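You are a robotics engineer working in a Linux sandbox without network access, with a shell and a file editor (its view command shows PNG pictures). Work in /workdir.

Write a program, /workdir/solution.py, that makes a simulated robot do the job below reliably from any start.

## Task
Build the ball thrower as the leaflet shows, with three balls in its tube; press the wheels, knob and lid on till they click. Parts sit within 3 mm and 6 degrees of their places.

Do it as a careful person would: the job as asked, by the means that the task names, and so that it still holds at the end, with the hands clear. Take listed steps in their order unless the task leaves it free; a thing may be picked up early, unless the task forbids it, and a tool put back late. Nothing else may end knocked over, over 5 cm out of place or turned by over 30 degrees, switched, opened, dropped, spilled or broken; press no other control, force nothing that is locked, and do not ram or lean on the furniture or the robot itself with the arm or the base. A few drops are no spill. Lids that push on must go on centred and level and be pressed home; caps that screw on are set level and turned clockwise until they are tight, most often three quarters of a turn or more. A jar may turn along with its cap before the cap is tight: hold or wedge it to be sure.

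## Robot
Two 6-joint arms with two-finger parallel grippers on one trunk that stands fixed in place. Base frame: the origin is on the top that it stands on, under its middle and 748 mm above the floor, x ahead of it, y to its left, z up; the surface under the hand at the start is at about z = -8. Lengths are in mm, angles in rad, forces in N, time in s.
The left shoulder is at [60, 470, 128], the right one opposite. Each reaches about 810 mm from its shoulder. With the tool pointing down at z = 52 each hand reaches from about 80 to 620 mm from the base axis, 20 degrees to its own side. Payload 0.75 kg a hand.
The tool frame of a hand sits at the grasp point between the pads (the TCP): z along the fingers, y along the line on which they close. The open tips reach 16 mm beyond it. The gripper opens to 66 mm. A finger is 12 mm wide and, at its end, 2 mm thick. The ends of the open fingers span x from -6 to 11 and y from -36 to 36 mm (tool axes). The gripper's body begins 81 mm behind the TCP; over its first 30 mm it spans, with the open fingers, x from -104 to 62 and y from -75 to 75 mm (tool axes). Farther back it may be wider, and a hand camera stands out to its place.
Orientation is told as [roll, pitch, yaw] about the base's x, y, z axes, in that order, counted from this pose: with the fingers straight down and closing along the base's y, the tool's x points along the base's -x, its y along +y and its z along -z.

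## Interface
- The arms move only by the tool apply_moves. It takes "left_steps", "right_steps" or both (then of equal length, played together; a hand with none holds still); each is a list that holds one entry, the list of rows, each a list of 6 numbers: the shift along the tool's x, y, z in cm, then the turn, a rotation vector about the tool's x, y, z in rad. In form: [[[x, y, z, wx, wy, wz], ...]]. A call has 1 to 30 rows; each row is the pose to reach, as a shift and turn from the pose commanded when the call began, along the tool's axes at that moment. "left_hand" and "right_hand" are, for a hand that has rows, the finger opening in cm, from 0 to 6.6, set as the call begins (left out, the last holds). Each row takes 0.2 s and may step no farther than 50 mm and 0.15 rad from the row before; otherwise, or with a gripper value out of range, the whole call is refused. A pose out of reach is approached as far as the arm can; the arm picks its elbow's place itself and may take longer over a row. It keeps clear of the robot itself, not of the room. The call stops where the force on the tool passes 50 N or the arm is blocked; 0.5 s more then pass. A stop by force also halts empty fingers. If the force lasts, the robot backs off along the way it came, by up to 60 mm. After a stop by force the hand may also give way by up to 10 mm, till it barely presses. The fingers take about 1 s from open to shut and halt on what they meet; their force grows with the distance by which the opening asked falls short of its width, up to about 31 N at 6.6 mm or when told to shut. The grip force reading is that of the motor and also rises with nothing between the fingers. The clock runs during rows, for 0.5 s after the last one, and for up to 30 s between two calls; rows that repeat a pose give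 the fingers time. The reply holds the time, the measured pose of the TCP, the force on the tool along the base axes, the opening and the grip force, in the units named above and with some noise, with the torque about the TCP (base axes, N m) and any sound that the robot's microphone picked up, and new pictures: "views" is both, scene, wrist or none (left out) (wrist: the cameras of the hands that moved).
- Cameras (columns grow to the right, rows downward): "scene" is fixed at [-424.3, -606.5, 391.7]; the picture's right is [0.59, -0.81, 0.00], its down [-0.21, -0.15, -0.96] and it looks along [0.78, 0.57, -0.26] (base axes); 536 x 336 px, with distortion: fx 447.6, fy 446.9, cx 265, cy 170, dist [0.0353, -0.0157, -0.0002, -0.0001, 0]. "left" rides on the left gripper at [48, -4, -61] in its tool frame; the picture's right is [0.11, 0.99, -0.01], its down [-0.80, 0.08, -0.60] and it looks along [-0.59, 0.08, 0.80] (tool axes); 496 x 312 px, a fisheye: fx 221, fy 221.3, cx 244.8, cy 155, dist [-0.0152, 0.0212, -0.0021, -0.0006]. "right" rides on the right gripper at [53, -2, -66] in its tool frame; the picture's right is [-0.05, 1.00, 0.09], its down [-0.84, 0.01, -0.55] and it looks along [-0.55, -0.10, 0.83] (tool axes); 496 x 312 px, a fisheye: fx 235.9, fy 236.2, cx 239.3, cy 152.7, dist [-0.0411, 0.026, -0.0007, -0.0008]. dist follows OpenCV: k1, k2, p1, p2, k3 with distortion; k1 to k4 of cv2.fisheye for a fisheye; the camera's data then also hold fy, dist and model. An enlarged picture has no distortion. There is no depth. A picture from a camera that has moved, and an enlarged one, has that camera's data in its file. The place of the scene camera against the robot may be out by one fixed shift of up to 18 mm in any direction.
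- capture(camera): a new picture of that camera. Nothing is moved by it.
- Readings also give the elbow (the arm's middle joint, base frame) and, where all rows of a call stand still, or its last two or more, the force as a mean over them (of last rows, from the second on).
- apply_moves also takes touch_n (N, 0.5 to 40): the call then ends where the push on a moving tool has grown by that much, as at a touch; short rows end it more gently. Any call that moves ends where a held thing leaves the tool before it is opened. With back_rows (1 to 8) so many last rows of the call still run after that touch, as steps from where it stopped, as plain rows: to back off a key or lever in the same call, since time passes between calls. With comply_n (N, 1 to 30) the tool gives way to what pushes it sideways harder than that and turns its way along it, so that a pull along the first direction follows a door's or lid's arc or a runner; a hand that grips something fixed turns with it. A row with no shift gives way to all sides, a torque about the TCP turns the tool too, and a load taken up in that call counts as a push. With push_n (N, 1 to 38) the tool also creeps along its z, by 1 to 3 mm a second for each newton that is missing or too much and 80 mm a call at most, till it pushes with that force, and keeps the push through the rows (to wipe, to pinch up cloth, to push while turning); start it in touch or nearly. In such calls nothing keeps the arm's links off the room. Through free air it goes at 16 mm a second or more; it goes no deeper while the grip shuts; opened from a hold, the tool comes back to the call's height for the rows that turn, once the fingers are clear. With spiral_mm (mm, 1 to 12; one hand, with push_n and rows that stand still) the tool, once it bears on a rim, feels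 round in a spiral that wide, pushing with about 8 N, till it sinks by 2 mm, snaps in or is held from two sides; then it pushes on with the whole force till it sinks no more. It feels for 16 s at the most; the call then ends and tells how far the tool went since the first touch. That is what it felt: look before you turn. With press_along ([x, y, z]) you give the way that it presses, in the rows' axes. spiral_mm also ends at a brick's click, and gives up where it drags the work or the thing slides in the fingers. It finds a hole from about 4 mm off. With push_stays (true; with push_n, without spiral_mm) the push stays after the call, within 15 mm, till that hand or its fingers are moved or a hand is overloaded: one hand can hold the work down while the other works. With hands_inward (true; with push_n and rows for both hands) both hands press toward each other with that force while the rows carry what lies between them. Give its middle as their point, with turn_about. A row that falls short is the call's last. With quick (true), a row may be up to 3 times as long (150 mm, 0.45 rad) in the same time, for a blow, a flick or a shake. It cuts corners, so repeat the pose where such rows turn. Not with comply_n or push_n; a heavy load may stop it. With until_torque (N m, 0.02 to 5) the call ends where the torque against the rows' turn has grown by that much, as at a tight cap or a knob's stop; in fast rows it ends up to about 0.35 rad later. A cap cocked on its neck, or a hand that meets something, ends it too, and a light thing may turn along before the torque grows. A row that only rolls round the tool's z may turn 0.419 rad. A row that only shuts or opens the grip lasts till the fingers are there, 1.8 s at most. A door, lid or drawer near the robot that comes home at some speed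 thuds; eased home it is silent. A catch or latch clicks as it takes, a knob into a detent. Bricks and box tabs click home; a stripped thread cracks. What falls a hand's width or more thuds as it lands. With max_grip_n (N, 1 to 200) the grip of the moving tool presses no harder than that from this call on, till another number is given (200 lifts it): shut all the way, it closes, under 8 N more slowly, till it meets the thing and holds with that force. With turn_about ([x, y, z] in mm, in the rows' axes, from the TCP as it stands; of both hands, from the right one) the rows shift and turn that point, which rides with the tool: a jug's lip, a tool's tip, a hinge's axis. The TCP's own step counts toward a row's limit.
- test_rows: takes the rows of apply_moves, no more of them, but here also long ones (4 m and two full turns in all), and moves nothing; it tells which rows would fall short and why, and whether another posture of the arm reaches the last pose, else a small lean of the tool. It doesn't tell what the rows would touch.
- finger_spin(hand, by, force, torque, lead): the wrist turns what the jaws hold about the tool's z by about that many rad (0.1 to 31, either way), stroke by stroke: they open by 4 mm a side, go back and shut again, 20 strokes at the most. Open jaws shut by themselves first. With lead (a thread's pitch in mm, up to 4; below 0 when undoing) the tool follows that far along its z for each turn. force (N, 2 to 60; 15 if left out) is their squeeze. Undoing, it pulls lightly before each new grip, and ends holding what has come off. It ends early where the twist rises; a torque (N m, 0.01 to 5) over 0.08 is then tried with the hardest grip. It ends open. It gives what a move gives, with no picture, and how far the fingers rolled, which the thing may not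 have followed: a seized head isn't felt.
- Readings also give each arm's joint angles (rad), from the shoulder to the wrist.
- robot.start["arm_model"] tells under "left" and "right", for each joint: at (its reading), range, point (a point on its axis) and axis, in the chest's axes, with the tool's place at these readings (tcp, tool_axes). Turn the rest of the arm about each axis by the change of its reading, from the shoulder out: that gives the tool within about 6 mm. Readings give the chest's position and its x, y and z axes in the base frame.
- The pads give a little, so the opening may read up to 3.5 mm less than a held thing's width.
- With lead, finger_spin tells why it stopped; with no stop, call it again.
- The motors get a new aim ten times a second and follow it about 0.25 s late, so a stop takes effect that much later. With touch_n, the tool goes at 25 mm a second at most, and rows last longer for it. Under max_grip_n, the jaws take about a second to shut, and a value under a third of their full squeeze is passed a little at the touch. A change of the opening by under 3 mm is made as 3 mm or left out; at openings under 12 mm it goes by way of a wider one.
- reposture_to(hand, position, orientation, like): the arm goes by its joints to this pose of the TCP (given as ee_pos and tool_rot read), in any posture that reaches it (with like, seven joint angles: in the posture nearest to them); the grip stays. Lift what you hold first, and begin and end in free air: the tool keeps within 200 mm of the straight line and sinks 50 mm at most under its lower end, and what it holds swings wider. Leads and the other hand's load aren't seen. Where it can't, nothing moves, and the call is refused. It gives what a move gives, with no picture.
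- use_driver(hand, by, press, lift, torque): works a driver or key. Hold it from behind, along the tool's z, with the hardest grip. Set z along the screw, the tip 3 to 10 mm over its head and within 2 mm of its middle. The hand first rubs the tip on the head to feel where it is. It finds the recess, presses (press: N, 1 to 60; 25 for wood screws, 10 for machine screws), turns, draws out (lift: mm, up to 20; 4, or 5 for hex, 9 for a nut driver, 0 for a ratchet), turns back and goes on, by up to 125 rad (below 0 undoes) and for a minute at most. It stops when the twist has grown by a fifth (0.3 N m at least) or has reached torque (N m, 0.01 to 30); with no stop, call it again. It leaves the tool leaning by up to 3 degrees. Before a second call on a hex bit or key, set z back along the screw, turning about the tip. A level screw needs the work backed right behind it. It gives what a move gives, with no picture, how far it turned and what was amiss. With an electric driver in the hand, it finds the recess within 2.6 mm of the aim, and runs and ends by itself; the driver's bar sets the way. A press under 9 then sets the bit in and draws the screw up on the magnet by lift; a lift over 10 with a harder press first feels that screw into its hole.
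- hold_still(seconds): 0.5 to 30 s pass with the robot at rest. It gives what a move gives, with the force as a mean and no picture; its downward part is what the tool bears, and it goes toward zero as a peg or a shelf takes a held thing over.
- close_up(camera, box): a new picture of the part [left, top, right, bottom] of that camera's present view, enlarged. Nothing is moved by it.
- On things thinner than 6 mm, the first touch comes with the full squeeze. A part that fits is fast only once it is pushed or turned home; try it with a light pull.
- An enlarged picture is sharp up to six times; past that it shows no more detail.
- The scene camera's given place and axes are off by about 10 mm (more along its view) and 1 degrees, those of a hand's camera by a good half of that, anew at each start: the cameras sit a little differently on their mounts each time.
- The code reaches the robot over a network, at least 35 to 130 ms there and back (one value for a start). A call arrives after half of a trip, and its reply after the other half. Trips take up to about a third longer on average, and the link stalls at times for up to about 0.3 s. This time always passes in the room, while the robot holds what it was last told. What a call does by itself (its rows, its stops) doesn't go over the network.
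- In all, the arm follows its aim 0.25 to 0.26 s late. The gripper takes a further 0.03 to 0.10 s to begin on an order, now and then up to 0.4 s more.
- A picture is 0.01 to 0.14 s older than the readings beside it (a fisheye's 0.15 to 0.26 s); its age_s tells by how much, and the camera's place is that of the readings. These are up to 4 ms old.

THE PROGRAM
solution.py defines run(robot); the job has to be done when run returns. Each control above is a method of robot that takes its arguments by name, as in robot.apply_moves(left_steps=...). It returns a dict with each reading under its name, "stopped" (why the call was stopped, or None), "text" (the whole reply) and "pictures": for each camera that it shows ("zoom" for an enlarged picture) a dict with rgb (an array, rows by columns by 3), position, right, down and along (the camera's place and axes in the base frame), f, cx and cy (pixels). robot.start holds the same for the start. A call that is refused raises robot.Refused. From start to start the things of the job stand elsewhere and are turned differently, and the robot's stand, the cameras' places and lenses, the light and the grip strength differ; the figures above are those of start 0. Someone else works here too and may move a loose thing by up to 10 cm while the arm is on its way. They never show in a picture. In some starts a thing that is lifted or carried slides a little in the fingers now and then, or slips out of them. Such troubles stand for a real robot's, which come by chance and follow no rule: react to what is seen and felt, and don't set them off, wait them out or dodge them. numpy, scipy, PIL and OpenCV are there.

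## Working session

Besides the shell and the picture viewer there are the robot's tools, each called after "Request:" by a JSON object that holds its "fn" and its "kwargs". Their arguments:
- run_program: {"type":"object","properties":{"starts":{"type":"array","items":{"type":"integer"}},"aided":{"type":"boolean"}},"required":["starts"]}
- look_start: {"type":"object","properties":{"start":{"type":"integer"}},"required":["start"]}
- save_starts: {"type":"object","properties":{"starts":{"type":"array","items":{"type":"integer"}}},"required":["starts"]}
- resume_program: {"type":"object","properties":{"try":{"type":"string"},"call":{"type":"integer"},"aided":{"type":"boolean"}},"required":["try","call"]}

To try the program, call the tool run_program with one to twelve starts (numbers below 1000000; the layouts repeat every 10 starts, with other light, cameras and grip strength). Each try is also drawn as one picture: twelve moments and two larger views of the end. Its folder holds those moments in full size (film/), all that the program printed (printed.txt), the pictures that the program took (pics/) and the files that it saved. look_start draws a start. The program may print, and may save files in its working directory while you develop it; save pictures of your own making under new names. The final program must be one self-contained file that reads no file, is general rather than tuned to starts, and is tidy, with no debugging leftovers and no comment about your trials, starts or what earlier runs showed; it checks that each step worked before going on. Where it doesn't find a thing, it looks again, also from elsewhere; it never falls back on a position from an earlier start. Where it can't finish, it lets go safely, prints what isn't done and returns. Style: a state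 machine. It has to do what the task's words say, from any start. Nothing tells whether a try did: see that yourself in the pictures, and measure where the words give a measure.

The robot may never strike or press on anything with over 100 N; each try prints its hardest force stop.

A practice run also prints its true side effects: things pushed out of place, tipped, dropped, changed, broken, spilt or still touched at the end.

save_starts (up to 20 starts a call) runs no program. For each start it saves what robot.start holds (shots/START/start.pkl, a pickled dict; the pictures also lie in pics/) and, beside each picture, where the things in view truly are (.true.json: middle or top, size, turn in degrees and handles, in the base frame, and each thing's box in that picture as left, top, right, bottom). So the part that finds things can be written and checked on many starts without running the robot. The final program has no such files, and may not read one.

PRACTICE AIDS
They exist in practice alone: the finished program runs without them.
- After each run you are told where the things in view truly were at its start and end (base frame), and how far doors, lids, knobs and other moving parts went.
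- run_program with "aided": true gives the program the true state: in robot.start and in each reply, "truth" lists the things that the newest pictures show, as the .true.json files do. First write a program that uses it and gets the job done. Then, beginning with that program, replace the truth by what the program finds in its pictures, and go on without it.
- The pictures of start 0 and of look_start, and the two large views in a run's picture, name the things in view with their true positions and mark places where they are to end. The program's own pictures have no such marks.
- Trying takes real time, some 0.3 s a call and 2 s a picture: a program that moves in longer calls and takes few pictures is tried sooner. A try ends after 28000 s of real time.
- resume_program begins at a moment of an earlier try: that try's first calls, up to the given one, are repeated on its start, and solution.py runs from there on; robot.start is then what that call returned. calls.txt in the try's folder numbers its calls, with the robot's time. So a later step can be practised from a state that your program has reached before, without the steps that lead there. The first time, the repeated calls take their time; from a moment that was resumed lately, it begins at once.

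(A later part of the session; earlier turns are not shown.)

```bash
cd /workdir && cat src/a_geom.py src/b_vision.py
```

```text
"""Builds the ball thrower of the leaflet with two arms, guided by the hand cameras."""
import functools
import itertools

import cv2
import numpy as np
from scipy.optimize import least_squares
from scipy.spatial import ConvexHull

# ---------------------------------------------------------------- poses (4 x 4, mm and rad)

UP = np.array([0.0, 0.0, 1.0])


def turn(vector):
    return cv2.Rodrigues(np.asarray(vector, float))[0]


def turn_vector(rotation):
    axis = 0.5 * (rotation - rotation.T)[[2, 0, 1], [1, 2, 0]]
    if np.trace(rotation) > 2.9999:
        return axis
    return cv2.Rodrigues(np.ascontiguousarray(rotation))[0].ravel()


def pose(position=(0, 0, 0), vector=(0, 0, 0)):
    result = np.eye(4)
    result[:3, :3] = turn(vector)
    result[:3, 3] = position
    return result


def flat_pose(x, y, z, yaw=0.0):
    return pose((x, y, z), (0, 0, yaw))


def inverse(frame):
    result = np.eye(4)
    result[:3, :3] = frame[:3, :3].T
    result[:3, 3] = -frame[:3, :3].T @ frame[:3, 3]
    return result


def apply(frame, points):
    return np.asarray(points, float) @ frame[:3, :3].T + frame[:3, 3]


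def nudged(frame, step):
    """The frame shifted by step[:3] and turned about its own origin by step[3:], in its parent's axes."""
    result = np.eye(4)
    result[:3, :3] = turn(step[3:]) @ frame[:3, :3]
    result[:3, 3] = frame[:3, 3] + step[:3]
    return result


def gap(goal, frame):
    """The step that nudges the frame onto the goal."""
    return np.r_[goal[:3, 3] - frame[:3, 3], turn_vector(goal[:3, :3] @ frame[:3, :3].T)]


def shifted(frame, shift):
    return nudged(frame, np.r_[shift, 0, 0, 0])


def raised(frame, height):
    return shifted(frame, UP * height)


def yaw_of(frame):
    return np.arctan2(frame[1, 0] - frame[0, 1], frame[0, 0] + frame[1, 1])


def tilt_of(frame):
    return np.arccos(np.clip(frame[2, 2], -1, 1))


def wrap(angle, period=2 * np.pi):
    return (angle + period / 2) % period - period / 2


def norm(vectors):
    return np.linalg.norm(vectors, axis=-1)


def unit(vectors):
    return vectors / np.maximum(norm(vectors)[..., None], 1e-9)


# ---------------------------------------------------------------- solids

COLOURS = {
    "table": (150, 146, 135), "blue": (53, 94, 158), "black": (52, 52, 51), "white": (205, 204, 198),
    "green": (48, 124, 58), "red": (187, 60, 50), "orange": (195, 102, 33), "yellow": (205, 182, 44),
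    "brown": (95, 58, 45), "steel": (115, 110, 101), "brass": (125, 98, 50), "finger": (40, 40, 38),
    "glass": (135, 135, 128), "ring": (70, 90, 125), "wood": (175, 138, 90), "mirror": (150, 135, 120),
}
PAINT = {name: index for index, name in enumerate(COLOURS)}
PALETTE = np.array(list(COLOURS.values()), float)
FAR = 1e5


class Hull:
    """A convex solid, given by its corners."""

    def __init__(self, corners, paint):
        self.corners = np.array(corners, float)
        self.paint = PAINT[paint]
        facets = ConvexHull(self.corners).equations
        same = np.abs(facets[:, None] - facets[None]).max(2) < 1e-5
        self.planes = facets[np.unique(same.argmax(1))]
        on = np.abs(self.corners @ self.planes[:, :3].T + self.planes[:, 3]) < 1e-4
        self.lines = np.argwhere(np.triu(on.astype(int) @ on.T, 1) >= 2)

    def cast(self, eye, rays):
        slope = self.planes[:, :3] @ rays.T
        slope[slope == 0] = 1e-12
        reach = -(self.planes[:, :3] @ eye + self.planes[:, 3])[:, None] / slope
        enter = np.where(slope < 0, reach, -FAR)
        face, depth = enter.argmax(0), enter.max(0)
        hit = (depth < np.where(slope > 0, reach, FAR).min(0)) & (depth > 0)
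        return np.where(hit, depth, FAR), np.full(len(rays), self.paint), self.planes[face, :3]

    def edges(self, eye, spacing):
        start, end = self.corners[self.lines[:, 0]], self.corners[self.lines[:, 1]]
        counts = np.floor(norm(end - start) / spacing + 0.3).astype(int)
        line = np.repeat(np.arange(len(counts)), counts)
        share = (np.arange(len(line)) - (np.cumsum(counts) - counts)[line] + 0.5) / counts[line]
        return start[line] + (end - start)[line] * share[:, None], unit(end - start)[line]

    def distance(self, points):
        return (points @ self.planes[:, :3].T + self.planes[:, 3]).max(-1)


class Lathe:
    """A solid of revolution about an upright axis; the profile runs (radius, height, paint of the next band)."""

    def __init__(self, profile, x=0.0, y=0.0):
        self.origin = np.array([x, y, 0.0])
        self.rings = np.array([point[:2] for point in profile], float)
        self.paints = [PAINT[point[2]] for point in profile[:-1]]

    def cast(self, eye, rays):
        eye = eye - self.origin
        depth, paint = np.full(len(rays), FAR), np.zeros(len(rays), int)
        lean = np.zeros((len(rays), 2))
        down = np.where(rays[:, 2] == 0, 1e-12, rays[:, 2])
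        flat, mixed, off = (rays[:, :2] ** 2).sum(1), rays[:, :2] @ eye[:2], eye[:2] @ eye[:2]
        for (r0, z0), (r1, z1), band in zip(self.rings, self.rings[1:], self.paints):
            if band == PAINT["glass"]:
                continue
            if z0 == z1:
                reach = (z0 - eye[2]) / down
                square = off + reach * (2 * mixed + reach * flat)
                found = [(reach, (square - r0 ** 2) * (square - r1 ** 2) <= 0)]
            else:
                flare = (r1 - r0) / (z1 - z0)
                radius = r0 + flare * (eye[2] - z0)
                a, b = flat - (flare * down) ** 2 + 1e-12, mixed - radius * flare * down
                square = b * b - a * (off - radius ** 2)
                found = []
                for sign in (-1, 1):
                    reach = (-b + sign * np.sqrt(np.abs(square))) / a
                    height = eye[2] + reach * down
                    found.append((reach, (square > 0) & ((height - z0) * (height - z1) <= 0)))
            for reach, valid in found:
                nearer = valid & (reach > 0) & (reach < depth)
                depth[nearer], paint[nearer], lean[nearer] = reach[nearer], band, (z1 - z0, r0 - r1)
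        outward = unit(eye[:2] + rays[:, :2] * depth[:, None])
        return depth, paint, unit(np.c_[outward * lean[:, :1], lean[:, 1]])

    def edges(self, eye, spacing):
        eye = eye - self.origin
        points, ways = [], []
        for radius, height in self.rings[self.rings[:, 0] > 0]:
            count = max(16, int(2 * np.pi * radius / spacing))
            angle = np.arange(count) * 2 * np.pi / count
            points.append(np.c_[radius * np.cos(angle), radius * np.sin(angle), np.full(count, height)])
            ways.append(np.c_[-np.sin(angle), np.cos(angle), np.zeros(count)])
        for (r0, z0), (r1, z1) in zip(self.rings, self.rings[1:]):
            count = int((z1 - z0) / spacing + 0.3)
            if r0 == r1 and count > 0 and norm(eye[:2]) > r0:
                for sign in (-1, 1):
                    angle = np.arctan2(eye[1], eye[0]) + sign * np.arccos(r0 / norm(eye[:2]))
                    heights = z0 + (z1 - z0) * (np.arange(count) + 0.5) / count
                    points.append(np.outer(heights, UP) + (r0 * np.cos(angle), r0 * np.sin(angle), 0))
                    ways.append(np.tile(UP, (count, 1)))
        return np.vstack(points) + self.origin, np.vstack(ways)

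    def distance(self, points):
        local = points - self.origin
        radius, height = norm(local[..., :2]), local[..., 2]
        return np.min([np.maximum(radius - max(r0, r1), np.maximum(z0 - height, height - z1))
                       for (r0, z0), (r1, z1) in zip(self.rings, self.rings[1:]) if z1 > z0], axis=0)


class Sphere:
    """A ball that rests on the origin."""

    def __init__(self, radius, paint):
        self.radius, self.middle, self.paint = radius, UP * radius, PAINT[paint]

    def cast(self, eye, rays):
        along = rays @ (self.middle - eye)
        square = along ** 2 - norm(self.middle - eye) ** 2 + self.radius ** 2
        depth = np.where((square > 0) & (along > 0), along - np.sqrt(np.abs(square)), FAR)
        return depth, np.full(len(rays), self.paint), unit(eye + rays * depth[:, None] - self.middle)

    def edges(self, eye, spacing):
        axis, share = unit(eye - self.middle), min(self.radius / norm(eye - self.middle), 0.99)
        first = unit(np.cross(axis, (0.6, 0.8, 0.01)))
        angle = np.arange(0, 2 * np.pi, spacing / self.radius)[:, None]
        outward = first * np.cos(angle) + np.cross(axis, first) * np.sin(angle)
        rim = self.middle + self.radius * (axis * share + outward * np.sqrt(1 - share ** 2))
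        return rim, np.cross(axis, outward)

    def distance(self, points):
        return norm(points - self.middle) - self.radius


def box(x, y, length, width, bottom, top, paint, bevel=0.0):
    half = np.array([length, width, top - bottom]) / 2
    insets = half - bevel * (1 - np.eye(3)) if bevel else [half]
    signs = itertools.product((-1, 1), repeat=3)
    return Hull([np.multiply(sign, inset) + (x, y, (top + bottom) / 2) for sign in signs for inset in insets], paint)


def fence(x, y, length, width, bottom, top, wall):
    """Four black walls round an opening of the given length and width."""
    return ([box(x + side * (length + wall) / 2, y, wall, width, bottom, top, "black") for side in (-1, 1)]
            + [box(x, y + side * (width + wall) / 2, length + 2 * wall, wall, bottom, top, "black") for side in (-1, 1)])


def collar(x, y, radius, bottom, top, wall):
    return Lathe([(radius + wall, bottom, "black"), (radius + wall, top, "black"), (radius, top, "black"),
                  (radius, bottom)], x, y)


class Body:
    """Solids at a pose and scale."""

    def __init__(self, solids, frame=None, scale=1.0, creases=False):
        self.solids, self.frame, self.scale, self.creases = solids, frame, scale, bool(creases)

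    def local(self, points):
        return apply(inverse(self.frame), points) / self.scale

    def world(self, points):
        return apply(self.frame, np.asarray(points, float) * self.scale)

    def distance(self, points):
        local = self.local(points)
        return np.min([solid.distance(local) for solid in self.solids], axis=0) * self.scale


def cast(bodies, eye, rays):
    """Depth, paint, surface normal and body number of what each unit ray meets first."""
    depth, paint = np.full(len(rays), FAR / 2), np.zeros(len(rays), int)
    normal, owner = np.tile(UP, (len(rays), 1)), np.full(len(rays), -1)
    for number, body in enumerate(bodies):
        local_eye, local_rays = body.local(eye), rays @ body.frame[:3, :3]
        for solid in body.solids:
            reach, paints, normals = solid.cast(local_eye, local_rays)
            nearer = reach * body.scale < depth
            depth[nearer], paint[nearer], owner[nearer] = reach[nearer] * body.scale, paints[nearer], number
            normal[nearer] = normals[nearer] @ body.frame[:3, :3].T
    return depth, paint, normal, owner


# ---------------------------------------------------------------- pictures and edge fitting

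def tone(rgb):
    """Colour on a log scale, with brightness counting less than hue."""
    level = np.log(rgb + 14)
    return level - 0.6 * level.mean(-1, keepdims=True)


TONES = tone(PALETTE)


def sample(image, pixels):
    grid = pixels.reshape(-1, pixels.shape[-2], 2).astype(np.float32)
    found = cv2.remap(image, grid, None, cv2.INTER_LINEAR, borderMode=cv2.BORDER_REPLICATE)
    return found.reshape(pixels.shape[:-1] + image.shape[2:])


class View:
    """A picture with its lens and the pose of its camera."""

    def __init__(self, picture, frame=None):
        self.rgb = np.asarray(picture["rgb"], np.float32)
        self.smooth = cv2.GaussianBlur(self.rgb, (0, 0), 0.7)
        self.focal = np.array([picture["f"], picture.get("fy", picture["f"])], float)
        self.fisheye = np.asarray(picture["dist"], float) if picture.get("model") == "fisheye" else None
        self.centre = np.array([picture["cx"], picture["cy"]], float) - (0.0 if self.fisheye is None else 0.5)
        self.size = np.array(self.rgb.shape[1::-1])
        self.told = np.eye(4)
        left, _, right = np.linalg.svd(np.array([picture["right"], picture["down"], picture["along"]], float).T)
        self.told[:3, :3], self.told[:3, 3] = left @ right, picture["position"]
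        self.frame = self.told if frame is None else frame
        self.fingers = []

    @property
    def eye(self):
        return self.frame[:3, 3]

    def bent(self, angle):
        return angle * (1 + sum(k * angle ** (2 * n + 2) for n, k in enumerate(self.fisheye)))

    def project(self, points):
        local = apply(inverse(self.frame), points)
        if self.fisheye is None:
            return local[..., :2] / np.maximum(local[..., 2:], 1e-3) * self.focal + self.centre
        angle = np.minimum(np.arctan2(norm(local[..., :2]), local[..., 2]), 1.6)
        return unit(local[..., :2]) * self.bent(angle)[..., None] * self.focal + self.centre

    def rays(self, pixels):
        flat = (np.asarray(pixels, float) - self.centre) / self.focal
        if self.fisheye is None:
            angle = np.arctan(norm(flat))
        else:
            angle = norm(flat)
            for _ in range(6):
                angle = angle - (self.bent(angle) - norm(flat))
        local = np.concatenate([unit(flat) * np.sin(angle)[..., None], np.cos(angle)[..., None]], -1)
        return local @ self.frame[:3, :3].T

    def shows(self, pixels, margin=3.0):
        inside = ((pixels > margin) & (pixels < self.size - 1 - margin)).all(-1)
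        if self.fisheye is None:
            return inside
        return inside & (norm(pixels - self.centre) < 0.485 * self.size[0] - margin)

    def colours(self, pixels):
        return sample(self.smooth, pixels)

    def tones(self):
        """The picture's tones, balanced so that its commonest pale colour is the table's."""
        colours = self.smooth[::4, ::4].reshape(-1, 3)
        pale = colours[colours.min(1) >= 0.6 * np.percentile(colours.min(1), 95)]
        return tone(self.smooth * COLOURS["table"] / np.maximum(np.median(pale, 0), 1)).astype(np.float32)

    def likeness(self, paint):
        return np.clip(1 - norm(self.tones - TONES[paint]) / norm(TONES[paint] - TONES[0]), 0, 1).astype(np.float32)


class Outline:
    """Points on the edges of a body that a view should show, with the change of colour expected across each."""

    def __init__(self, view, body, others=(), density=5.0):
        self.view = view
        eye = view.eye
        spacing = density * max(norm(eye - body.frame[:3, 3]), 60) / view.focal[0] / body.scale
        edges = [solid.edges(body.local(eye), spacing) for solid in body.solids]
        local, ways = (np.vstack(column) for column in zip(*edges))
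        points = body.world(local)
        pixels = view.project(points)
        index = np.flatnonzero(view.shows(pixels))
        points, pixels, ways = points[index], pixels[index], ways[index] @ body.frame[:3, :3].T
        aside = np.cross(ways, unit(points - eye))
        end_on = norm(aside) < 0.2
        aside = unit(aside) * 0.02
        rays = unit(np.r_[points + aside, points - aside] - eye)
        depth, paint, normal, owner = (np.array(np.split(found, 2)) for found in cast([body, *others, *view.fingers], eye, rays))
        seen = (depth.min(0) > norm(points - eye) - 1.5) & (owner == 0).any(0) & ~end_on
        seen &= np.abs(depth - norm(points - eye)).min(0) < 1.5
        change = PALETTE[paint[0]] - PALETTE[paint[1]]
        faint = norm(change) < 40
        crease = ((normal[0] * normal[1]).sum(1) < 0.8) | (np.abs(depth[0] - depth[1]) > 4)
        shaded = ((paint == PAINT["white"]) & (normal[..., 2] < 0.5)).any(0) & (paint == PAINT["table"]).any(0)
        shiny = np.isin(paint, (PAINT["steel"], PAINT["mirror"])).any(0) & (paint != PAINT["black"]).all(0)
        seen &= ~faint | (crease & body.creases)
        along = unit(view.project(points + ways * 0.1) - pixels)
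        across = along[:, ::-1] * (1, -1)
        across *= np.sign(((view.project(points + aside) - pixels) * across).sum(1))[:, None]
        self.index, self.local, self.across = index[seen], local[index[seen]], across[seen]
        self.change, self.either = unit(change[seen]), (faint | shaded | shiny)[seen]
        self.paint = paint[:, seen]

    def search(self, pixels, span):
        """Shift across each point to the picture's edge, and that edge's strength."""
        if not len(pixels):
            return np.zeros(0), np.zeros(0)
        steps = np.arange(-span - 2, span + 3.0)
        line = pixels[:, None] + self.across[:, None] * steps[:, None]
        along = (self.across[:, ::-1] * (1, -1))[:, None]
        profile = sum(self.view.colours(line + along * side) for side in (-1.3, 0, 1.3)) / 3
        slope = (profile[:, 2:] - profile[:, :-2]) / 2
        response = np.where(self.either[:, None], norm(slope), np.einsum("nsc,nc->ns", slope, self.change))
        before, here, after = response[:, :-2], response[:, 1:-1], response[:, 2:]
        peaks = np.where((here >= before) & (here > after) & self.view.shows(line[:, 2:-2], 1.0), here, 0)
        best = (np.sqrt(np.maximum(peaks, 0)) / (1 + (steps[2:-2] / span) ** 2)).argmax(1)
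        row = np.arange(len(pixels))
        a, b, c = before[row, best], here[row, best], after[row, best]
        shift = steps[2:-2][best] + np.clip(0.5 * (a - c) / np.minimum(a - 2 * b + c, -1e-6), -0.5, 0.5)
        return shift, np.maximum(peaks[row, best], 0)


def stiffness(shift, angle):
    """Information matrix of a pose that is known to these tolerances."""
    return np.diag(1 / np.r_[np.broadcast_to(shift, 3), np.broadcast_to(angle, 3)] ** 2)


class Fit:
    """Moves a body so that its edges lie on those of the pictures, held to its first pose by a prior."""

    def __init__(self, views, body, prior, others=(), spans=(10, 5, 3, 2), density=5.0, anchor=None):
        anchor = body.frame if anchor is None else anchor
        self.information, self.share, self.count, self.scatter = np.zeros((6, 6)), 0.0, 0, 9.0
        for span in spans:
            outlines = [Outline(view, body, others, density) for view in views]
            if sum(len(outline.local) for outline in outlines) < 8:
                break
            for _ in range(2):
                self.improve(outlines, body, prior, anchor, span)
        self.frame = body.frame

    def improve(self, outlines, body, prior, anchor, span):
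        rows, shifts, strengths = [], [], []
        for outline in outlines:
            points = body.world(outline.local)
            pixels = outline.view.project(points)
            moved = outline.view.project(points[:, None] + 0.01 * np.eye(3)) - pixels[:, None]
            slope = np.einsum("nkc,nc->nk", moved, outline.across) / 0.01
            rows.append(np.c_[slope, np.cross(points - body.frame[:3, 3], slope)])
            shift, strength = outline.search(pixels, span)
            shifts.append(shift)
            strengths.append(strength)
        rows, shifts, strengths = np.vstack(rows), np.concatenate(shifts), np.concatenate(strengths)
        trust = np.clip((strengths - 1.0) / 6.0, 0, 1)
        crowding = 1 / (1 + len(rows) / 150)
        step, width = np.zeros(6), max(0.7, 0.35 * span)
        for tolerance in (2 * width, width, width, width):
            weight = trust * crowding / (1 + ((shifts - rows @ step) / tolerance) ** 2) ** 2 / (0.7 * width) ** 2
            self.information = rows.T @ (rows * weight[:, None])
            step = np.linalg.solve(self.information + prior, rows.T @ (weight * shifts) + prior @ gap(anchor, body.frame))
        body.frame = nudged(body.frame, step)
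        miss = np.abs(shifts - rows @ step)
        good = (miss < 1.2) & (strengths > 2.0)
        self.share, self.count = good.mean(), int(good.sum())
        self.scatter = np.sqrt(np.mean(miss[good] ** 2)) if good.any() else 9.0
```

```bash
cd /workdir && cat src/c_kit.py src/d_kin.py
```

```text
# ---------------------------------------------------------------- the kit, at the scale of a 40 mm ball

DECK = 30.0
LEAFLET_SLOPE = 0.566


def base_solids():
    signs = list(itertools.product((-1, 1), repeat=2))
    plate = Hull([(sx * (128.3 + r * np.cos(a)), sy * (93.2 + r * np.sin(a)), z) for sx, sy in signs
                  for a in (0, np.pi / 4, np.pi / 2) for z, r in ((2.4, 3), (5.5, 6.1), (26.9, 6.1), (DECK, 3))], "blue")
    outlet = Hull([(x, 20.9 * np.cos(a), 83.7 + 20.9 * np.sin(a)) for a in np.arange(20) * np.pi / 10
                   for x in (-58, -56.7)], "black")
    solids = [plate, outlet, box(-88, 0, 62, 62, 25, 108, "blue", 3.1), collar(-88, 0, 25.6, 108, 125, 4.35),
              Lathe([(22.8, 108, "mirror"), (22.8, 108.3, "mirror"), (0, 108.3)], -88, 0),
              box(-75, 66, 60, 28, 29, 30.3, "brown"),
              Lathe([(6.8, DECK, "steel"), (6.8, 33.5, "steel"), (3, 33.5, "steel"), (3, 44.6, "steel"), (0, 44.6)], -20, -68)]
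    solids += fence(10, 0, 121, 35.1, DECK, 38.1, 3.2) + fence(100.7, 0, 35.6, 41, DECK, 38.4, 3.2)
    solids += fence(-90, -70, 49, 28.9, DECK, 39.7, 3.2)
    for side in (-1, 1):
        solids += fence(40, side * 87, 31, 9, DECK, 40.4, 3.2) + [collar(40, side * 47, 17.8, DECK, 47.2, 3.65)]
    return solids


BASE_BULK = [box(0, 0, 269, 198.6, 2, DECK, "blue"), box(-88, 0, 62, 62, DECK, 108, "blue"),
             Lathe([(30, 108, "black"), (30, 125, "black"), (23, 125, "mirror"), (0, 125)], -88, 0)]


def finger_tips(opening):
    """The front part of both fingers in the tool's frame, as exactly as the camera sees it."""
    sections = ((16, (-3.2, 6.86), (0.5, 2.13)), (-30, (-18.68, 16.44), (4.47, 21.04)))
    return [Hull([(x, side * (opening / 2 + y), z) for z, xs, ys in sections for x in xs for y in ys], "finger")
            for side in (-1, 1)]


def finger_covers(opening):
    """Both fingers whole, a little too large: what they hide is never matched."""
    sections = ((17, (-5, 8), (-0.5, 3.5)), (-30, (-21, 18), (3, 22)), (-50, (-28, 24), (4, 24)), (-75, (-25, 25), (5, 23)))
    return [Hull([(x, side * (opening / 2 + y), z) for z, xs, ys in sections for x in xs for y in ys], "finger")
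            for side in (-1, 1)]


def hand_points(opening):
    """Points over the outside of the hand, in the tool's frame."""
    fingers = [(x, side * (opening / 2 + y), z) for side in (-1, 1)
               for z, xs, ys in ((16, (-4, 7), (0, 3)), (2, (-8, 10), (1, 8)), (-14, (-13, 0, 13), (15,)),
                                 (-30, (-19, 0, 17), (21,)), (-50, (-28, 0, 24), (5, 24)))
               for x in xs for y in ys]
    blocks = (((-22, 22), range(-75, 76, 25), (-72,)), ((42, 64), (-18, 18), (-60,)), ((-110, -85, -60), (-25, 0, 25), (-90,)),
              ((-110, -35, 62), (-35, 35), (-130,)), ((-35, 35), (-75, 75), (-105,)), ((-40, 40), (-40, 40), (-170, -220)))
    return np.array(fingers + [point for block in blocks for point in itertools.product(*block)], float)


def disc(radius, height, bevel, paint):
    return Lathe([(radius, 0, paint), (radius, height - bevel, paint), (radius - bevel, height, paint), (0, height)])


class Kind:
    """A kind of part. Each grip is a point to pinch and the yaws of the hand that suit it."""

    def __init__(self, name, size, symmetry, solids, grips, marks, creases=False):
        self.name, self.size, self.solids, self.grips = name, np.array(size, float), solids, grips
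        self.marks, self.creases, paint = marks, creases, marks[0][0]
        self.round = symmetry == ROUND
        self.turns = np.array([flat_pose(0, 0, 0, 2 * np.pi * n / symmetry) for n in range(symmetry)])
        self.bulk = [disc(size[0] / 2, size[2], 1, paint) if self.round else box(0, 0, *size[:2], 0, size[2], paint)]


ROUND = 24
ALONG, ACROSS = (0.0,), (np.pi / 2,)
CHUTE = Kind("chute", (120, 34, 38.5), 2,
             [Hull([(x, y, z) for x in (-60, 60) for y, z in ((0, 0), (side, 0), (side, 38.5), (0, 31.2))], "white")
              for side in (-17, 17)],
             [((x, 0, 22), ALONG) for x in (0, -20, 20)], [("white", 34, 34, 0)], creases=True)
MOTOR = Kind("motor", (35, 35, 60), ROUND,
             [Lathe([(17.3, 0, "steel"), (17.3, 20.3, "black"), (17.3, 34.8, "steel"), (17.3, 38.2, "steel"),
                     (15.8, 39.7, "steel"), (7.9, 39.7, "brass"), (7.9, 42.8, "brass"), (3.9, 42.8, "steel"),
                     (3.9, 60, "steel"), (0, 60)])],
             [((0, 0, 29), ALONG)], [("black", 28, 24, 14), ("brass", 42, 14, 0)], creases=True)
WHEEL = Kind("wheel", (56, 56, 18), ROUND,
             [Lathe([(26.1, 0, "green"), (28, 1.9, "green"), (28, 16.1, "green"), (26.1, 18, "green"),
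                     (17, 18.2, "white"), (5.4, 18.2, "black"), (0, 18.2)])],
             [((0, 0, 10.5), ALONG)], [("green", 14, 20, 23)])
RAMP = Kind("ramp", (32, 39.5, 54), 1,
            [Hull([(x, y, z) for y in (-19.7, 19.7) for x, z in ((-16, 0), (16, 0), (16, 54.2), (12.2, 54), (-16, 30.8))],
                  "orange")],
            [((2, 0, 25), (0, np.pi)), ((0, 0, 20), (np.pi / 2, -np.pi / 2))], [("orange", 25, 50, 0)], creases=True)
GUARD = Kind("guard", (30, 182, 87), 2,
             [box(0, 0, 30, 182, 80, 87, "red", 1.2)] + [box(0, y, 30, 8, 0, 81, "red", 1.2) for y in (-87, 87)],
             [((0, y, 78), ACROSS) for y in (0, -25, 25)], [("red", 84, 45, 0)])
KNOB = Kind("knob", (28, 28, 20), ROUND, [disc(14, 20, 1.8, "white")], [((0, 0, 11), ALONG)], [("white", 19, 28, 0)])
BATTERY = Kind("battery", (48, 28, 52), 2,
               [box(0, 0, 48, 28, 0, 52, "black", 2),
                Hull([(sx * x, sy * y, z) for sx in (-1, 1) for sy in (-1, 1) for x, y in ((24.2, 12.2), (22.2, 14.2))
                      for z in (36.5, 43.5)], "yellow")],
               [((0, 0, 34), ALONG + ACROSS)], [("black", 50, 40, 0), ("yellow", 40, 14, 20)])
TUBE = Kind("tube", (49, 49, 130), ROUND,
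            [Lathe([(24.4, 21.5, "ring"), (24.4, 26, "glass"), (24.4, 104, "ring"), (24.4, 108.5)])],
            [((0, 0, 112), ALONG)], [("ring", 106, 5, 24.4), ("ring", 24, 5, 24.4)])
BALL = Kind("ball", (40, 40, 40), ROUND, [Sphere(20, "yellow")], [((0, 0, 20), ALONG)], [("yellow", 28, 40, 0)])
LID = Kind("lid", (57, 57, 18.3), ROUND, [disc(28.5, 18.3, 1.6, "blue")], [((0, 0, 10.5), ALONG)], [("blue", 14, 57, 0)])


STAND = Body([disc(58, 60, 1, "steel"), Hull([(x + lean, y, z) for lean, z in ((0, 0), (-70, 450)) for x in (-60, 32)
                                              for y in (-32, 32)], "steel")]
             + [box(15, side * 470, 270, 180, -20, 10, "black") for side in (-1, 1)]
             + [box(10, side * 470, 230, 130, 0, 150, "black") for side in (-1, 1)], np.eye(4))


class Step:
    """One part to fit: its seat on the base, how far above that it first touches, and whether it must click."""

    def __init__(self, kind, seat, entry, clicks=False):
        self.kind, self.seat, self.entry, self.clicks = kind, np.array(seat, float), entry, clicks


def leaflet_steps():
    return ([Step(CHUTE, (10, 0, DECK), 8)]
            + [Step(MOTOR, (40, y, DECK), 17) for y in (47, -47)]
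            + [Step(WHEEL, (40, y, 73.5), 16.5, clicks=True) for y in (47, -47)]
            + [Step(RAMP, (100.7, 0, DECK), 8.5), Step(GUARD, (40, 0, DECK), 10.5),
               Step(KNOB, (-20, -68, 33.5), 11, clicks=True), Step(BATTERY, (-90, -70, DECK), 10), Step(TUBE, (-88, 0, 108), 17)]
            + [Step(BALL, (-88, 0, z), 224 - z) for z in (108, 148, 188)]
            + [Step(LID, (-88, 0, 223), 15, clicks=True)])


# ---------------------------------------------------------------- kinematics and calibration

JOINTS = [0, 1, 3, 4, 5, 6]


def read_pose(reply, hand):
    roll, pitch, yaw = reply[hand + "_tool_rot"]
    frame = pose(reply[hand + "_ee_pos"])
    frame[:3, :3] = turn((0, 0, yaw)) @ turn((0, pitch, 0)) @ turn((roll, 0, 0)) @ np.diag([-1.0, 1.0, -1.0])
    return frame


def tool_pose(position, yaw, lean=0.0):
    """The tool pointing down, its camera behind it as seen along yaw, its tips leaning ahead."""
    return pose(position, (0, 0, yaw)) @ pose(vector=(0, np.pi - lean, 0))


class Chain:
    """One arm's geometry, with the errors of its joint readings and the true place of its camera."""

    def __init__(self, start, hand):
        model = start["arm_model"][hand]
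        points = np.array(model["point"] + [model["tcp"]]) + np.round(start["chest position"])
        self.shoulder = points[1]
        self.upper, self.fore, self.wrist = norm(points[[3, 5, 7]] - points[[1, 3, 5]])
        zero = (self.angles(read_pose(start, hand)) - np.array(start[hand + "_joint angles"])[JOINTS]) * (0, 1, 1, 0, 1, 0)
        self.low, self.high = np.array(model["range"])[JOINTS].T + zero
        self.low[2] = 0.2
        self.offsets = np.zeros(6)
        self.mount = inverse(read_pose(start, hand)) @ View(start["pictures"][hand]).told

    def frames(self, angles):
        frame, found = pose(self.shoulder), []
        for angle, axis, length in zip(angles, (2, 1, 1, 2, 1, 2), (0, self.upper, self.fore, 0, 0, self.wrist)):
            found.append((frame[:3, 3], frame[:3, axis]))
            frame = frame @ pose(vector=np.eye(3)[axis] * angle)
            frame[:3, 3] += frame[:3, 2] * length
        return frame, found

    def tool(self, angles):
        return self.frames(angles)[0]

    def jacobian(self, angles, point):
        origins, axes = (np.array(column) for column in zip(*self.frames(angles)[1]))
        return np.r_[np.cross(axes, point - origins).T, axes.T]

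    def angles(self, tool):
        """Joint angles for one pose or a stack of poses; beyond reach the elbow comes out straight."""
        wrist = tool[..., :3, 3] - tool[..., :3, 2] * self.wrist - self.shoulder
        swing = np.arctan2(wrist[..., 1], wrist[..., 0])
        bend = np.arccos(np.clip((norm(wrist) ** 2 - self.upper ** 2 - self.fore ** 2) / (2 * self.upper * self.fore), -1, 1))
        lift = (np.arctan2(norm(wrist[..., :2]), wrist[..., 2])
                - np.arctan2(self.fore * np.sin(bend), self.upper + self.fore * np.cos(bend)))
        level = np.stack([-np.sin(swing), np.cos(swing), 0 * swing], -1)
        along = np.stack([np.sin(lift + bend) * np.cos(swing), np.sin(lift + bend) * np.sin(swing), np.cos(lift + bend)], -1)
        rest = np.stack([np.cross(level, along), level, along], -2) @ tool[..., :3, :3]
        return np.stack([swing, lift, bend, np.arctan2(rest[..., 1, 2], rest[..., 0, 2]),
                         np.arccos(np.clip(rest[..., 2, 2], -1, 1)), np.arctan2(rest[..., 2, 1], -rest[..., 2, 0])], -1)

    def readings(self, tool):
        return self.angles(tool) - self.offsets

    def leeway(self, tool):
        """How far, in rad, a true pose keeps from the joints' limits and from a straight wrist."""
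        angles = self.readings(tool)
        return np.minimum(np.minimum(angles - self.low, self.high - angles).min(-1), angles[..., 4] - 0.25)

    def find_camera(self, picture, opening):
        """Places the camera on the hand by where the fingers appear in its picture."""
        view = View(picture, self.mount)
        fingers = Body(finger_tips(opening), np.eye(4))
        outline = Outline(view, fingers, density=10)
        grid = np.arange(-20, 21, 2.0)
        shifts = np.array(list(itertools.product(grid, grid[3:-3], grid)))
        pixels = view.project(outline.local + shifts[:, None])
        outward = 4 * outline.across * np.sign(outline.change[:, :1])
        contrast = np.log((view.colours(pixels + outward).max(-1) + 15) / (view.colours(pixels - outward).max(-1) + 15))
        fingers.frame = pose(shifts[contrast.clip(-0.7, 0.7).mean(1).argmax()])
        fit = Fit([view], fingers, stiffness(7, 0.006), spans=(6, 4, 3, 2, 2), anchor=np.eye(4))
        if fit.share > 0.5:
            self.mount = inverse(fingers.frame) @ self.mount
        return fit.share > 0.5


class Shot(View):
    """A picture of a hand's camera, with the joint readings that it was taken at."""

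    def __init__(self, picture, chain, read, opening):
        super().__init__(picture)
        self.chain, self.read = chain, read
        self.fingers = [Body(finger_covers(opening))]
        self.place()

    def place(self):
        self.fingers[0].frame = self.chain.tool(self.read + self.chain.offsets)
        self.frame = self.fingers[0].frame @ self.chain.mount


class Sighting:
    """The base's pose in one camera's frame, per unit of its scale."""

    def __init__(self, view, base, fit):
        self.chain, self.angles = view.chain, view.read
        self.relative = inverse(view.frame) @ base.frame
        self.relative[:3, 3] /= base.scale
        spread = np.linalg.inv(fit.information + stiffness(100, 1)) + np.linalg.inv(stiffness(0.5, 0.003))
        self.weight = np.linalg.inv(spread)


def calibrate(chains, sightings, base):
    """Fits joint errors, camera mounts and the base's place and scale to all sightings; gives each one's misfit."""
    tolerance = np.r_[[0.025, 0.015, 0.015, 0.05, 0.03, 0.05, 1.0, 0.7, 1.5, 0.005, 0.005, 0.005] * len(chains),
                      200, 200, 200, 1, 0.3]
    total = np.zeros(len(tolerance))
    for attempt in range(8):
        matrix, pull, misfits = np.diag(tolerance ** -2), -total / tolerance ** 2, []
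        for sighting in sightings:
            chain, first = sighting.chain, 12 * chains.index(sighting.chain)
            tool = chain.tool(sighting.angles + chain.offsets)
            camera = tool @ chain.mount
            seen = camera @ sighting.relative
            lever = seen[:3, 3] - camera[:3, 3]
            seen[:3, 3] = camera[:3, 3] + lever * base.scale
            rows = np.zeros((6, len(tolerance)))
            rows[:, first:first + 6] = chain.jacobian(sighting.angles + chain.offsets, seen[:3, 3])
            rows[:3, first + 6:first + 9] = rows[3:, first + 9:first + 12] = tool[:3, :3]
            rows[:3, first + 9:first + 12] = np.cross(tool[:3, :3].T, lever * base.scale).T
            rows[[0, 1, 2, 5], [-5, -4, -3, -2]] = -1
            rows[:3, -1] = lever
            error = gap(base.frame, seen)
            misfits.append(np.sqrt(error @ sighting.weight @ error / 6))
            weight = sighting.weight / (1 + (misfits[-1] / max(2.0, 100 / 3 ** attempt)) ** 2)
            matrix, pull = matrix + rows.T @ weight @ rows, pull + rows.T @ weight @ error
        step = np.linalg.solve(matrix, pull)
        total += step
        for chain, own in zip(chains, step[:-5].reshape(-1, 12)):
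            chain.offsets, chain.mount = chain.offsets + own[:6], nudged(chain.mount, own[6:])
        base.frame, base.scale = nudged(base.frame, np.r_[step[-5:-2], 0, 0, step[-2]]), base.scale + step[-1]
    return np.array(misfits)
```

```bash
cd /workdir && cat src/e_arm.py src/f_find.py
```

```text
# ---------------------------------------------------------------- moving a soft arm

SLACK = np.array([2.8, 10.5, 5.5, 1.0, 1.5, 2.0]) / 1000
SPRING = np.array([67.0, 330.0, 240.0, 65.0, 110.0, 10.0]) * 1000
WIDE = 66.0


class Trouble(Exception):
    """A step did not work."""


class Arm:
    """Drives one arm by true poses. A joint rests short of its aim by its slack, plus a bias that is learnt on the way."""

    def __init__(self, robot, hand):
        self.robot, self.hand, self.chain = robot, hand, Chain(robot.start, hand)
        self.side = np.sign(self.chain.shoulder[1])
        self.note(robot.start)
        self.bias, self.way = np.array([0, -0.01, 0, 0, 0, 0]), np.zeros(6)
        self.aim = self.read + self.bias

    def note(self, reply):
        self.reply = reply
        self.read = self.chain.angles(read_pose(reply, self.hand))
        self.opening = reply[self.hand + "_grip_width"]

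    @property
    def angles(self):
        return self.read + self.chain.offsets

    @property
    def tool(self):
        return self.chain.tool(self.angles)

    def play(self, aims, **options):
        for first in range(0, len(aims), 20):
            batch, origin = aims[first:first + 20], inverse(self.chain.tool(self.aim))
            steps = [origin @ self.chain.tool(aim) for aim in batch]
            rows = [np.r_[step[:3, 3] / 10, turn_vector(step[:3, :3])].tolist() for step in steps]
            self.note(self.robot.apply_moves(**{self.hand + "_steps": [rows]}, **options))
            self.aim = batch[-1]
            if self.reply["stopped"]:
                self.aim, self.way = self.read + self.bias, np.zeros(6)
                raise Trouble(f"the {self.hand} arm was stopped: {self.reply['stopped']}")

    def line(self, start, goal, stride):
        """Poses on a straight line, turning the way that the joints allow."""
        first, last = self.chain.angles(start), self.chain.angles(goal)
        swept = sum(norm(gap(*(self.chain.tool(first + (last - first) * (n + end) / 4) for end in (0, 1)))[3:]) for n in range(4))
        count = int(max(norm(gap(goal, start)[:3]) / stride, swept / 0.09)) + 1
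        frames = []
        for share in np.arange(1, count + 1) / count:
            frames.append(self.chain.tool(first + (last - first) * share))
            frames[-1][:3, 3] = start[:3, 3] + (goal[:3, 3] - start[:3, 3]) * share
        return frames

    def follow(self, targets, free=True, **options):
        aims, last = [], self.read
        for target in targets:
            self.way = np.where(np.abs(target - last) > 0.001, np.sign(target - last), self.way)
            aims.append(target + self.bias + self.way * SLACK)
            last = target
        self.play(aims + aims[-1:], **options)
        if free:
            self.bias = self.aim - self.read - self.way * SLACK

    def move(self, *goals, stride=30.0, **options):
        frames = [self.tool]
        for goal in goals:
            frames += self.line(frames[-1], goal, stride)
        self.follow(self.chain.readings(np.array(frames[1:])), **options)

    def grip(self, opening, rows=5, **options):
        self.play([self.aim] * rows, **{self.hand + "_hand": min(opening, WIDE) / 10}, **options)

    def look(self):
        return Shot(self.robot.capture(camera=self.hand)["pictures"][self.hand], self.chain, self.read, self.opening)

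    def settle(self, goal, point, tolerance, tries=10):
        """Brings a point that rides with the tool over its place at the goal, by short run-ups of the wrist's joints."""
        lead = np.zeros(6)
        for _ in range(tries):
            here = apply(self.tool, point)
            error = apply(goal, point) - here
            if norm(error[:2]) < tolerance and abs(error[2]) < 1.5:
                return True
            if norm(error[:2]) > 3 or abs(error[2]) > 1.5:
                self.move(goal)
                continue
            change = np.zeros(6)
            change[3:5] = np.linalg.lstsq(self.chain.jacobian(self.angles, here)[:2, 3:5], error[:2], rcond=0.2)[0]
            moving = np.abs(change) > tolerance / 350
            aim = self.aim + change * moving * np.where(lead, 0.7, 1.0)
            lead = np.where(moving & (lead == 0), np.sign(change) * 0.012, lead)
            self.play([aim - lead * moving] * 2 + [aim] * 2)
            self.bias = self.aim - self.read - self.way * SLACK
        return False

    def push(self, goal, point, force, rows=3):
        """Aims at the goal as if a load of this force bore up on the point; gives how far short of it the point stays."""
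        angles = self.chain.angles(goal)
        target = angles - self.chain.offsets
        way = np.where(np.abs(target - self.read) > 0.002, np.sign(target - self.read), self.way)
        aim = target + self.bias + way * SLACK - force * self.chain.jacobian(angles, apply(goal, point))[2] / SPRING
        self.way, first = way, self.aim
        self.play([first + (aim - first) * share for share in np.arange(1, rows + 1) / rows] + [aim])
        return (apply(self.tool, point) - apply(goal, point))[2]


# ---------------------------------------------------------------- finding things anywhere on the table

CELL = 4.0
GRID = np.stack(np.meshgrid(np.arange(-20, 680, CELL), np.arange(-620, 620, CELL), [0.0], indexing="ij"), -1)[:, :, 0]


def around(reach, step, heights=(0.0,)):
    line = np.arange(-(reach // step), reach // step + 1) * step
    return np.array([(x, y, z) for x in line for y in line for z in heights if np.hypot(x, y) <= reach + step / 2])


def contrast(views, body, others, shifts, width, density=5.0):
    """For each shift of the body, the share of its outline across which the pictures change colour as they should."""
    total, count = np.zeros(len(shifts)), 8
    for view in views:
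        outline = Outline(view, body, others, density)
        if not len(outline.local):
            continue
        points = body.world(outline.local)
        pixels = view.project(points)
        pixels = pixels + np.tensordot(shifts, view.project(points + np.eye(3)[:, None]) - pixels, 1)
        aside = outline.across * max(1.3, width * view.focal[0] / norm(view.eye - body.frame[:3, 3]))
        step = sample(view.tones, pixels + aside) - sample(view.tones, pixels - aside)
        expected = TONES[outline.paint[0]] - TONES[outline.paint[1]]
        along = (step * unit(expected)).sum(-1)
        match = np.clip(along / (0.7 * norm(expected) + 1e-6), 0, 1) * (along / (norm(step) + 1e-6)) ** 2
        total += np.where(outline.either, 0.6 * np.minimum(norm(step) / 0.2, 1), match).sum(1)
        count += len(points)
    return total / count


def depth_image(view, others):
    coarse = np.stack(np.meshgrid(*(np.arange(3, size, 6) for size in view.size)), -1)
    depth = cast([*others, *view.fingers], view.eye, view.rays(coarse.reshape(-1, 2)))[0].reshape(coarse.shape[:2])
    depth = cv2.erode((depth * view.shows(coarse, 0)).astype(np.float32), np.ones((3, 3)))
    return cv2.resize(depth, tuple(view.size), interpolation=cv2.INTER_NEAREST)


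def hints(views, marks, table, scale, others=()):
    """Map over the table of how well the views agree on the marks: paint at a height, of a width, in a ring or patch."""
    chart, depths = 1.0, [depth_image(view, others) for view in views]
    for paint, height, width, radius in marks:
        total, weight, points = 0.0, 0.1, GRID + UP * (table + height * scale)
        for view, depth in zip(views, depths):
            window = np.ones((2 * int(0.6 * width * view.focal[0] / max(view.eye[2] - points[0, 0, 2], 90)) + 3,) * 2)
            likeness = cv2.morphologyEx(view.likeness(PAINT[paint]), cv2.MORPH_TOPHAT, window)
            pixels, away = view.project(points), norm(points - view.eye)
            worth = view.shows(pixels) * (sample(depth, pixels) > away) * (300 / np.maximum(away, 200)) ** 3
            total, weight = total + worth * sample(likeness, pixels), weight + worth
        span = np.arange(-int((radius + 2 * width) / CELL), int((radius + 2 * width) / CELL) + 1) * CELL
        off = (np.hypot(span, span[:, None]) - radius * scale) / width
        core, rim = np.exp(-(off / 0.45) ** 2), np.exp(-off ** 2)
        chart = chart * np.maximum(cv2.filter2D(total / weight, -1, core / core.sum() - 0.8 * rim / rim.sum()), 0)
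    return chart


def peaks(chart, apart, count):
    chart = chart.copy()
    for _ in range(count):
        spot = GRID[np.unravel_index(chart.argmax(), chart.shape)]
        chart[norm(GRID - spot) < apart] = -1
        yield spot


def sight_base(view, base, reach, turns, others=()):
    """Searches one view for the base near its supposed pose; gives the best body and its fit."""
    shifts, guesses = around(reach, 6, (-20, 0, 20) if reach > 20 else (0,)), []
    for angle in turns:
        rough = Body(BASE_BULK, base.frame @ flat_pose(0, 0, 0, angle), base.scale)
        scores = contrast([view], rough, others, shifts, 7, density=8)
        guesses.append((scores.max(), shifted(rough.frame, shifts[scores.argmax()])))
    found = []
    for _, frame in sorted(guesses, key=lambda guess: -guess[0])[:1 + len(turns) // 8]:
        body = Body(base.solids, frame, base.scale)
        found.append((body, Fit([view], body, stiffness(30, 0.08), others, (12, 8, 5, 3, 2))))
    return max(found, key=lambda pair: pair[1].share * min(pair[1].count, 150))


def find_leaflet(views, base, others):
    """The leaning sheet behind the base, as the plane on which the views agree about its print."""
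    prints = []
    for view in views:
        level = np.log(view.smooth[..., 0] + 14)
        detail = np.clip(cv2.GaussianBlur(level, (0, 0), 2) - cv2.GaussianBlur(level, (0, 0), 6), -0.15, 0.15)
        prints.append(detail * (depth_image(view, [base, *others]) > 1000))
    across, height = np.meshgrid(np.arange(-380, 381, 10.0), np.arange(30, 200, 14.0))
    sheet = np.stack([height * LEAFLET_SLOPE, across, height], -1)

    def sharpness(frame):
        pixels = [view.project(apply(frame, sheet)) for view in views]
        seen = np.array([sample(image, at) * view.shows(at) for view, image, at in zip(views, prints, pixels)])
        return (seen.sum(0) ** 2 - (seen ** 2).sum(0)).sum(0)

    frame = max((flat_pose(*base.frame[:3, 3] + (x, 0, 0), yaw) for x in range(90, 320, 12) for yaw in np.arange(-8, 9) * 0.06),
                key=lambda frame: sharpness(frame).sum())
    middle = across[0, np.convolve(np.sqrt(np.maximum(sharpness(frame), 0)), np.ones(int(36 * base.scale)), "same").argmax()]
    ends = middle + np.array([-230, 230]) * base.scale
    section = ((-8, 0), (190, 0), (285 * LEAFLET_SLOPE - 8, 285), (190, 285))
    return Body([Hull([(x, y, z) for y in ends for x, z in section], "white")], frame)


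class Thing(Body):
    """A part of the kit."""

    def __init__(self, kind, frame, scale):
        super().__init__(kind.solids, frame, scale, kind.creases)
        self.kind = kind

    @property
    def bulk(self):
        return Body(self.kind.bulk, self.frame, self.scale)

    @property
    def middle(self):
        return self.world(UP * self.kind.size[2] / 2)


def visible(view, points, others):
    clear = cast([*others, *view.fingers], view.eye, unit(points - view.eye))[0] > norm(points - view.eye)
    return (clear & view.shows(view.project(points))).mean()


def worth(view, points, others):
    return visible(view, points, others) / norm(points.mean(0) - view.eye)


def best_views(views, points, others, count):
    """The views of one hand that show most of the points from nearest by."""
    ranked = sorted(views, key=lambda view: -worth(view, points, others))
    return [view for view in ranked if view.chain is ranked[0].chain][:count]


def agreement(views, thing, others):
    """Correlation between the views and a drawing of the thing with a little of the table round it."""
    pairs = [np.zeros((0, 2, 3))]
    for view in views:
        half = 0.65 * norm(thing.kind.size) * view.focal[0] / norm(view.eye - thing.middle)
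        line = np.arange(-half, half, max(1, half / 45))
        pixels = np.stack(np.meshgrid(line, line), -1) + view.project(thing.middle)
        _, paint, normal, owner = cast([thing, *others, *view.fingers], view.eye, view.rays(pixels.reshape(-1, 2)))
        near = cv2.dilate((owner == 0).astype(np.uint8).reshape(len(line), -1), np.ones((7, 7))).ravel() > 0
        near &= (owner <= 0) & view.shows(pixels).ravel() & ((paint != PAINT["steel"]) | (normal[:, 2] < 0.5))
        drawn = tone(PALETTE[paint] * (0.68 + 0.32 * np.maximum(normal[:, 2:], 0)))
        if near.any():
            both = np.stack([drawn, sample(view.tones, pixels).reshape(-1, 3)], 1)[near]
            pairs.append(both - both.mean(0))
    drawn, seen = np.vstack(pairs).transpose(1, 0, 2)
    return (drawn * seen).sum() / np.sqrt(((drawn ** 2).sum() + 0.2) * ((seen ** 2).sum() + 0.1 * (drawn ** 2).sum() + 0.2))


def match(views, kind, frames, scale, others, reach):
    """The best fit of a kind of part near any of the poses, and how well it agrees with the views."""
    step = 2 if kind.round else 4
    shifts, guesses = around(reach, step), []
    for frame in frames:
        scores = contrast(views, Thing(kind, frame, scale), others, shifts, 0.8 * step)
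        guesses.append((scores.max(), shifted(frame, shifts[scores.argmax()])))
    things = [Thing(kind, frame, scale) for _, frame in sorted(guesses, key=lambda guess: -guess[0])[:4]]
    for thing in things:
        Fit(views, thing, stiffness((20, 20, 1.5), (0.003, 0.003, 0.003 if kind.round else 0.3)), others, (5, 3, 2), 3)
    return max(((agreement(views, thing, others), thing) for thing in things), key=lambda pair: pair[0])


def candidates(views, kind, table, scale, others, count):
    chart = hints(views, kind.marks, table, scale, others)
    for other in others:
        chart[other.distance(GRID + UP * (table + 15)) < 5] = 0
    for spot in peaks(chart, max(36, kind.size[:2].mean() * 0.7), count):
        near = best_views(views, spot + around(kind.size[:2].max() / 2, 10, (table, table + kind.size[2])), others, 4)
        yaws = [0] if kind.round else np.arange(0, 2 * np.pi / len(kind.turns), 12 / kind.size[:2].max())
        frames = [flat_pose(*spot[:2], table + (10 * scale if kind is BALL else 0), yaw) for yaw in yaws]
        yield match(near, kind, frames, scale, others, 12 + np.ptp(kind.size[:2]) / 2)
```

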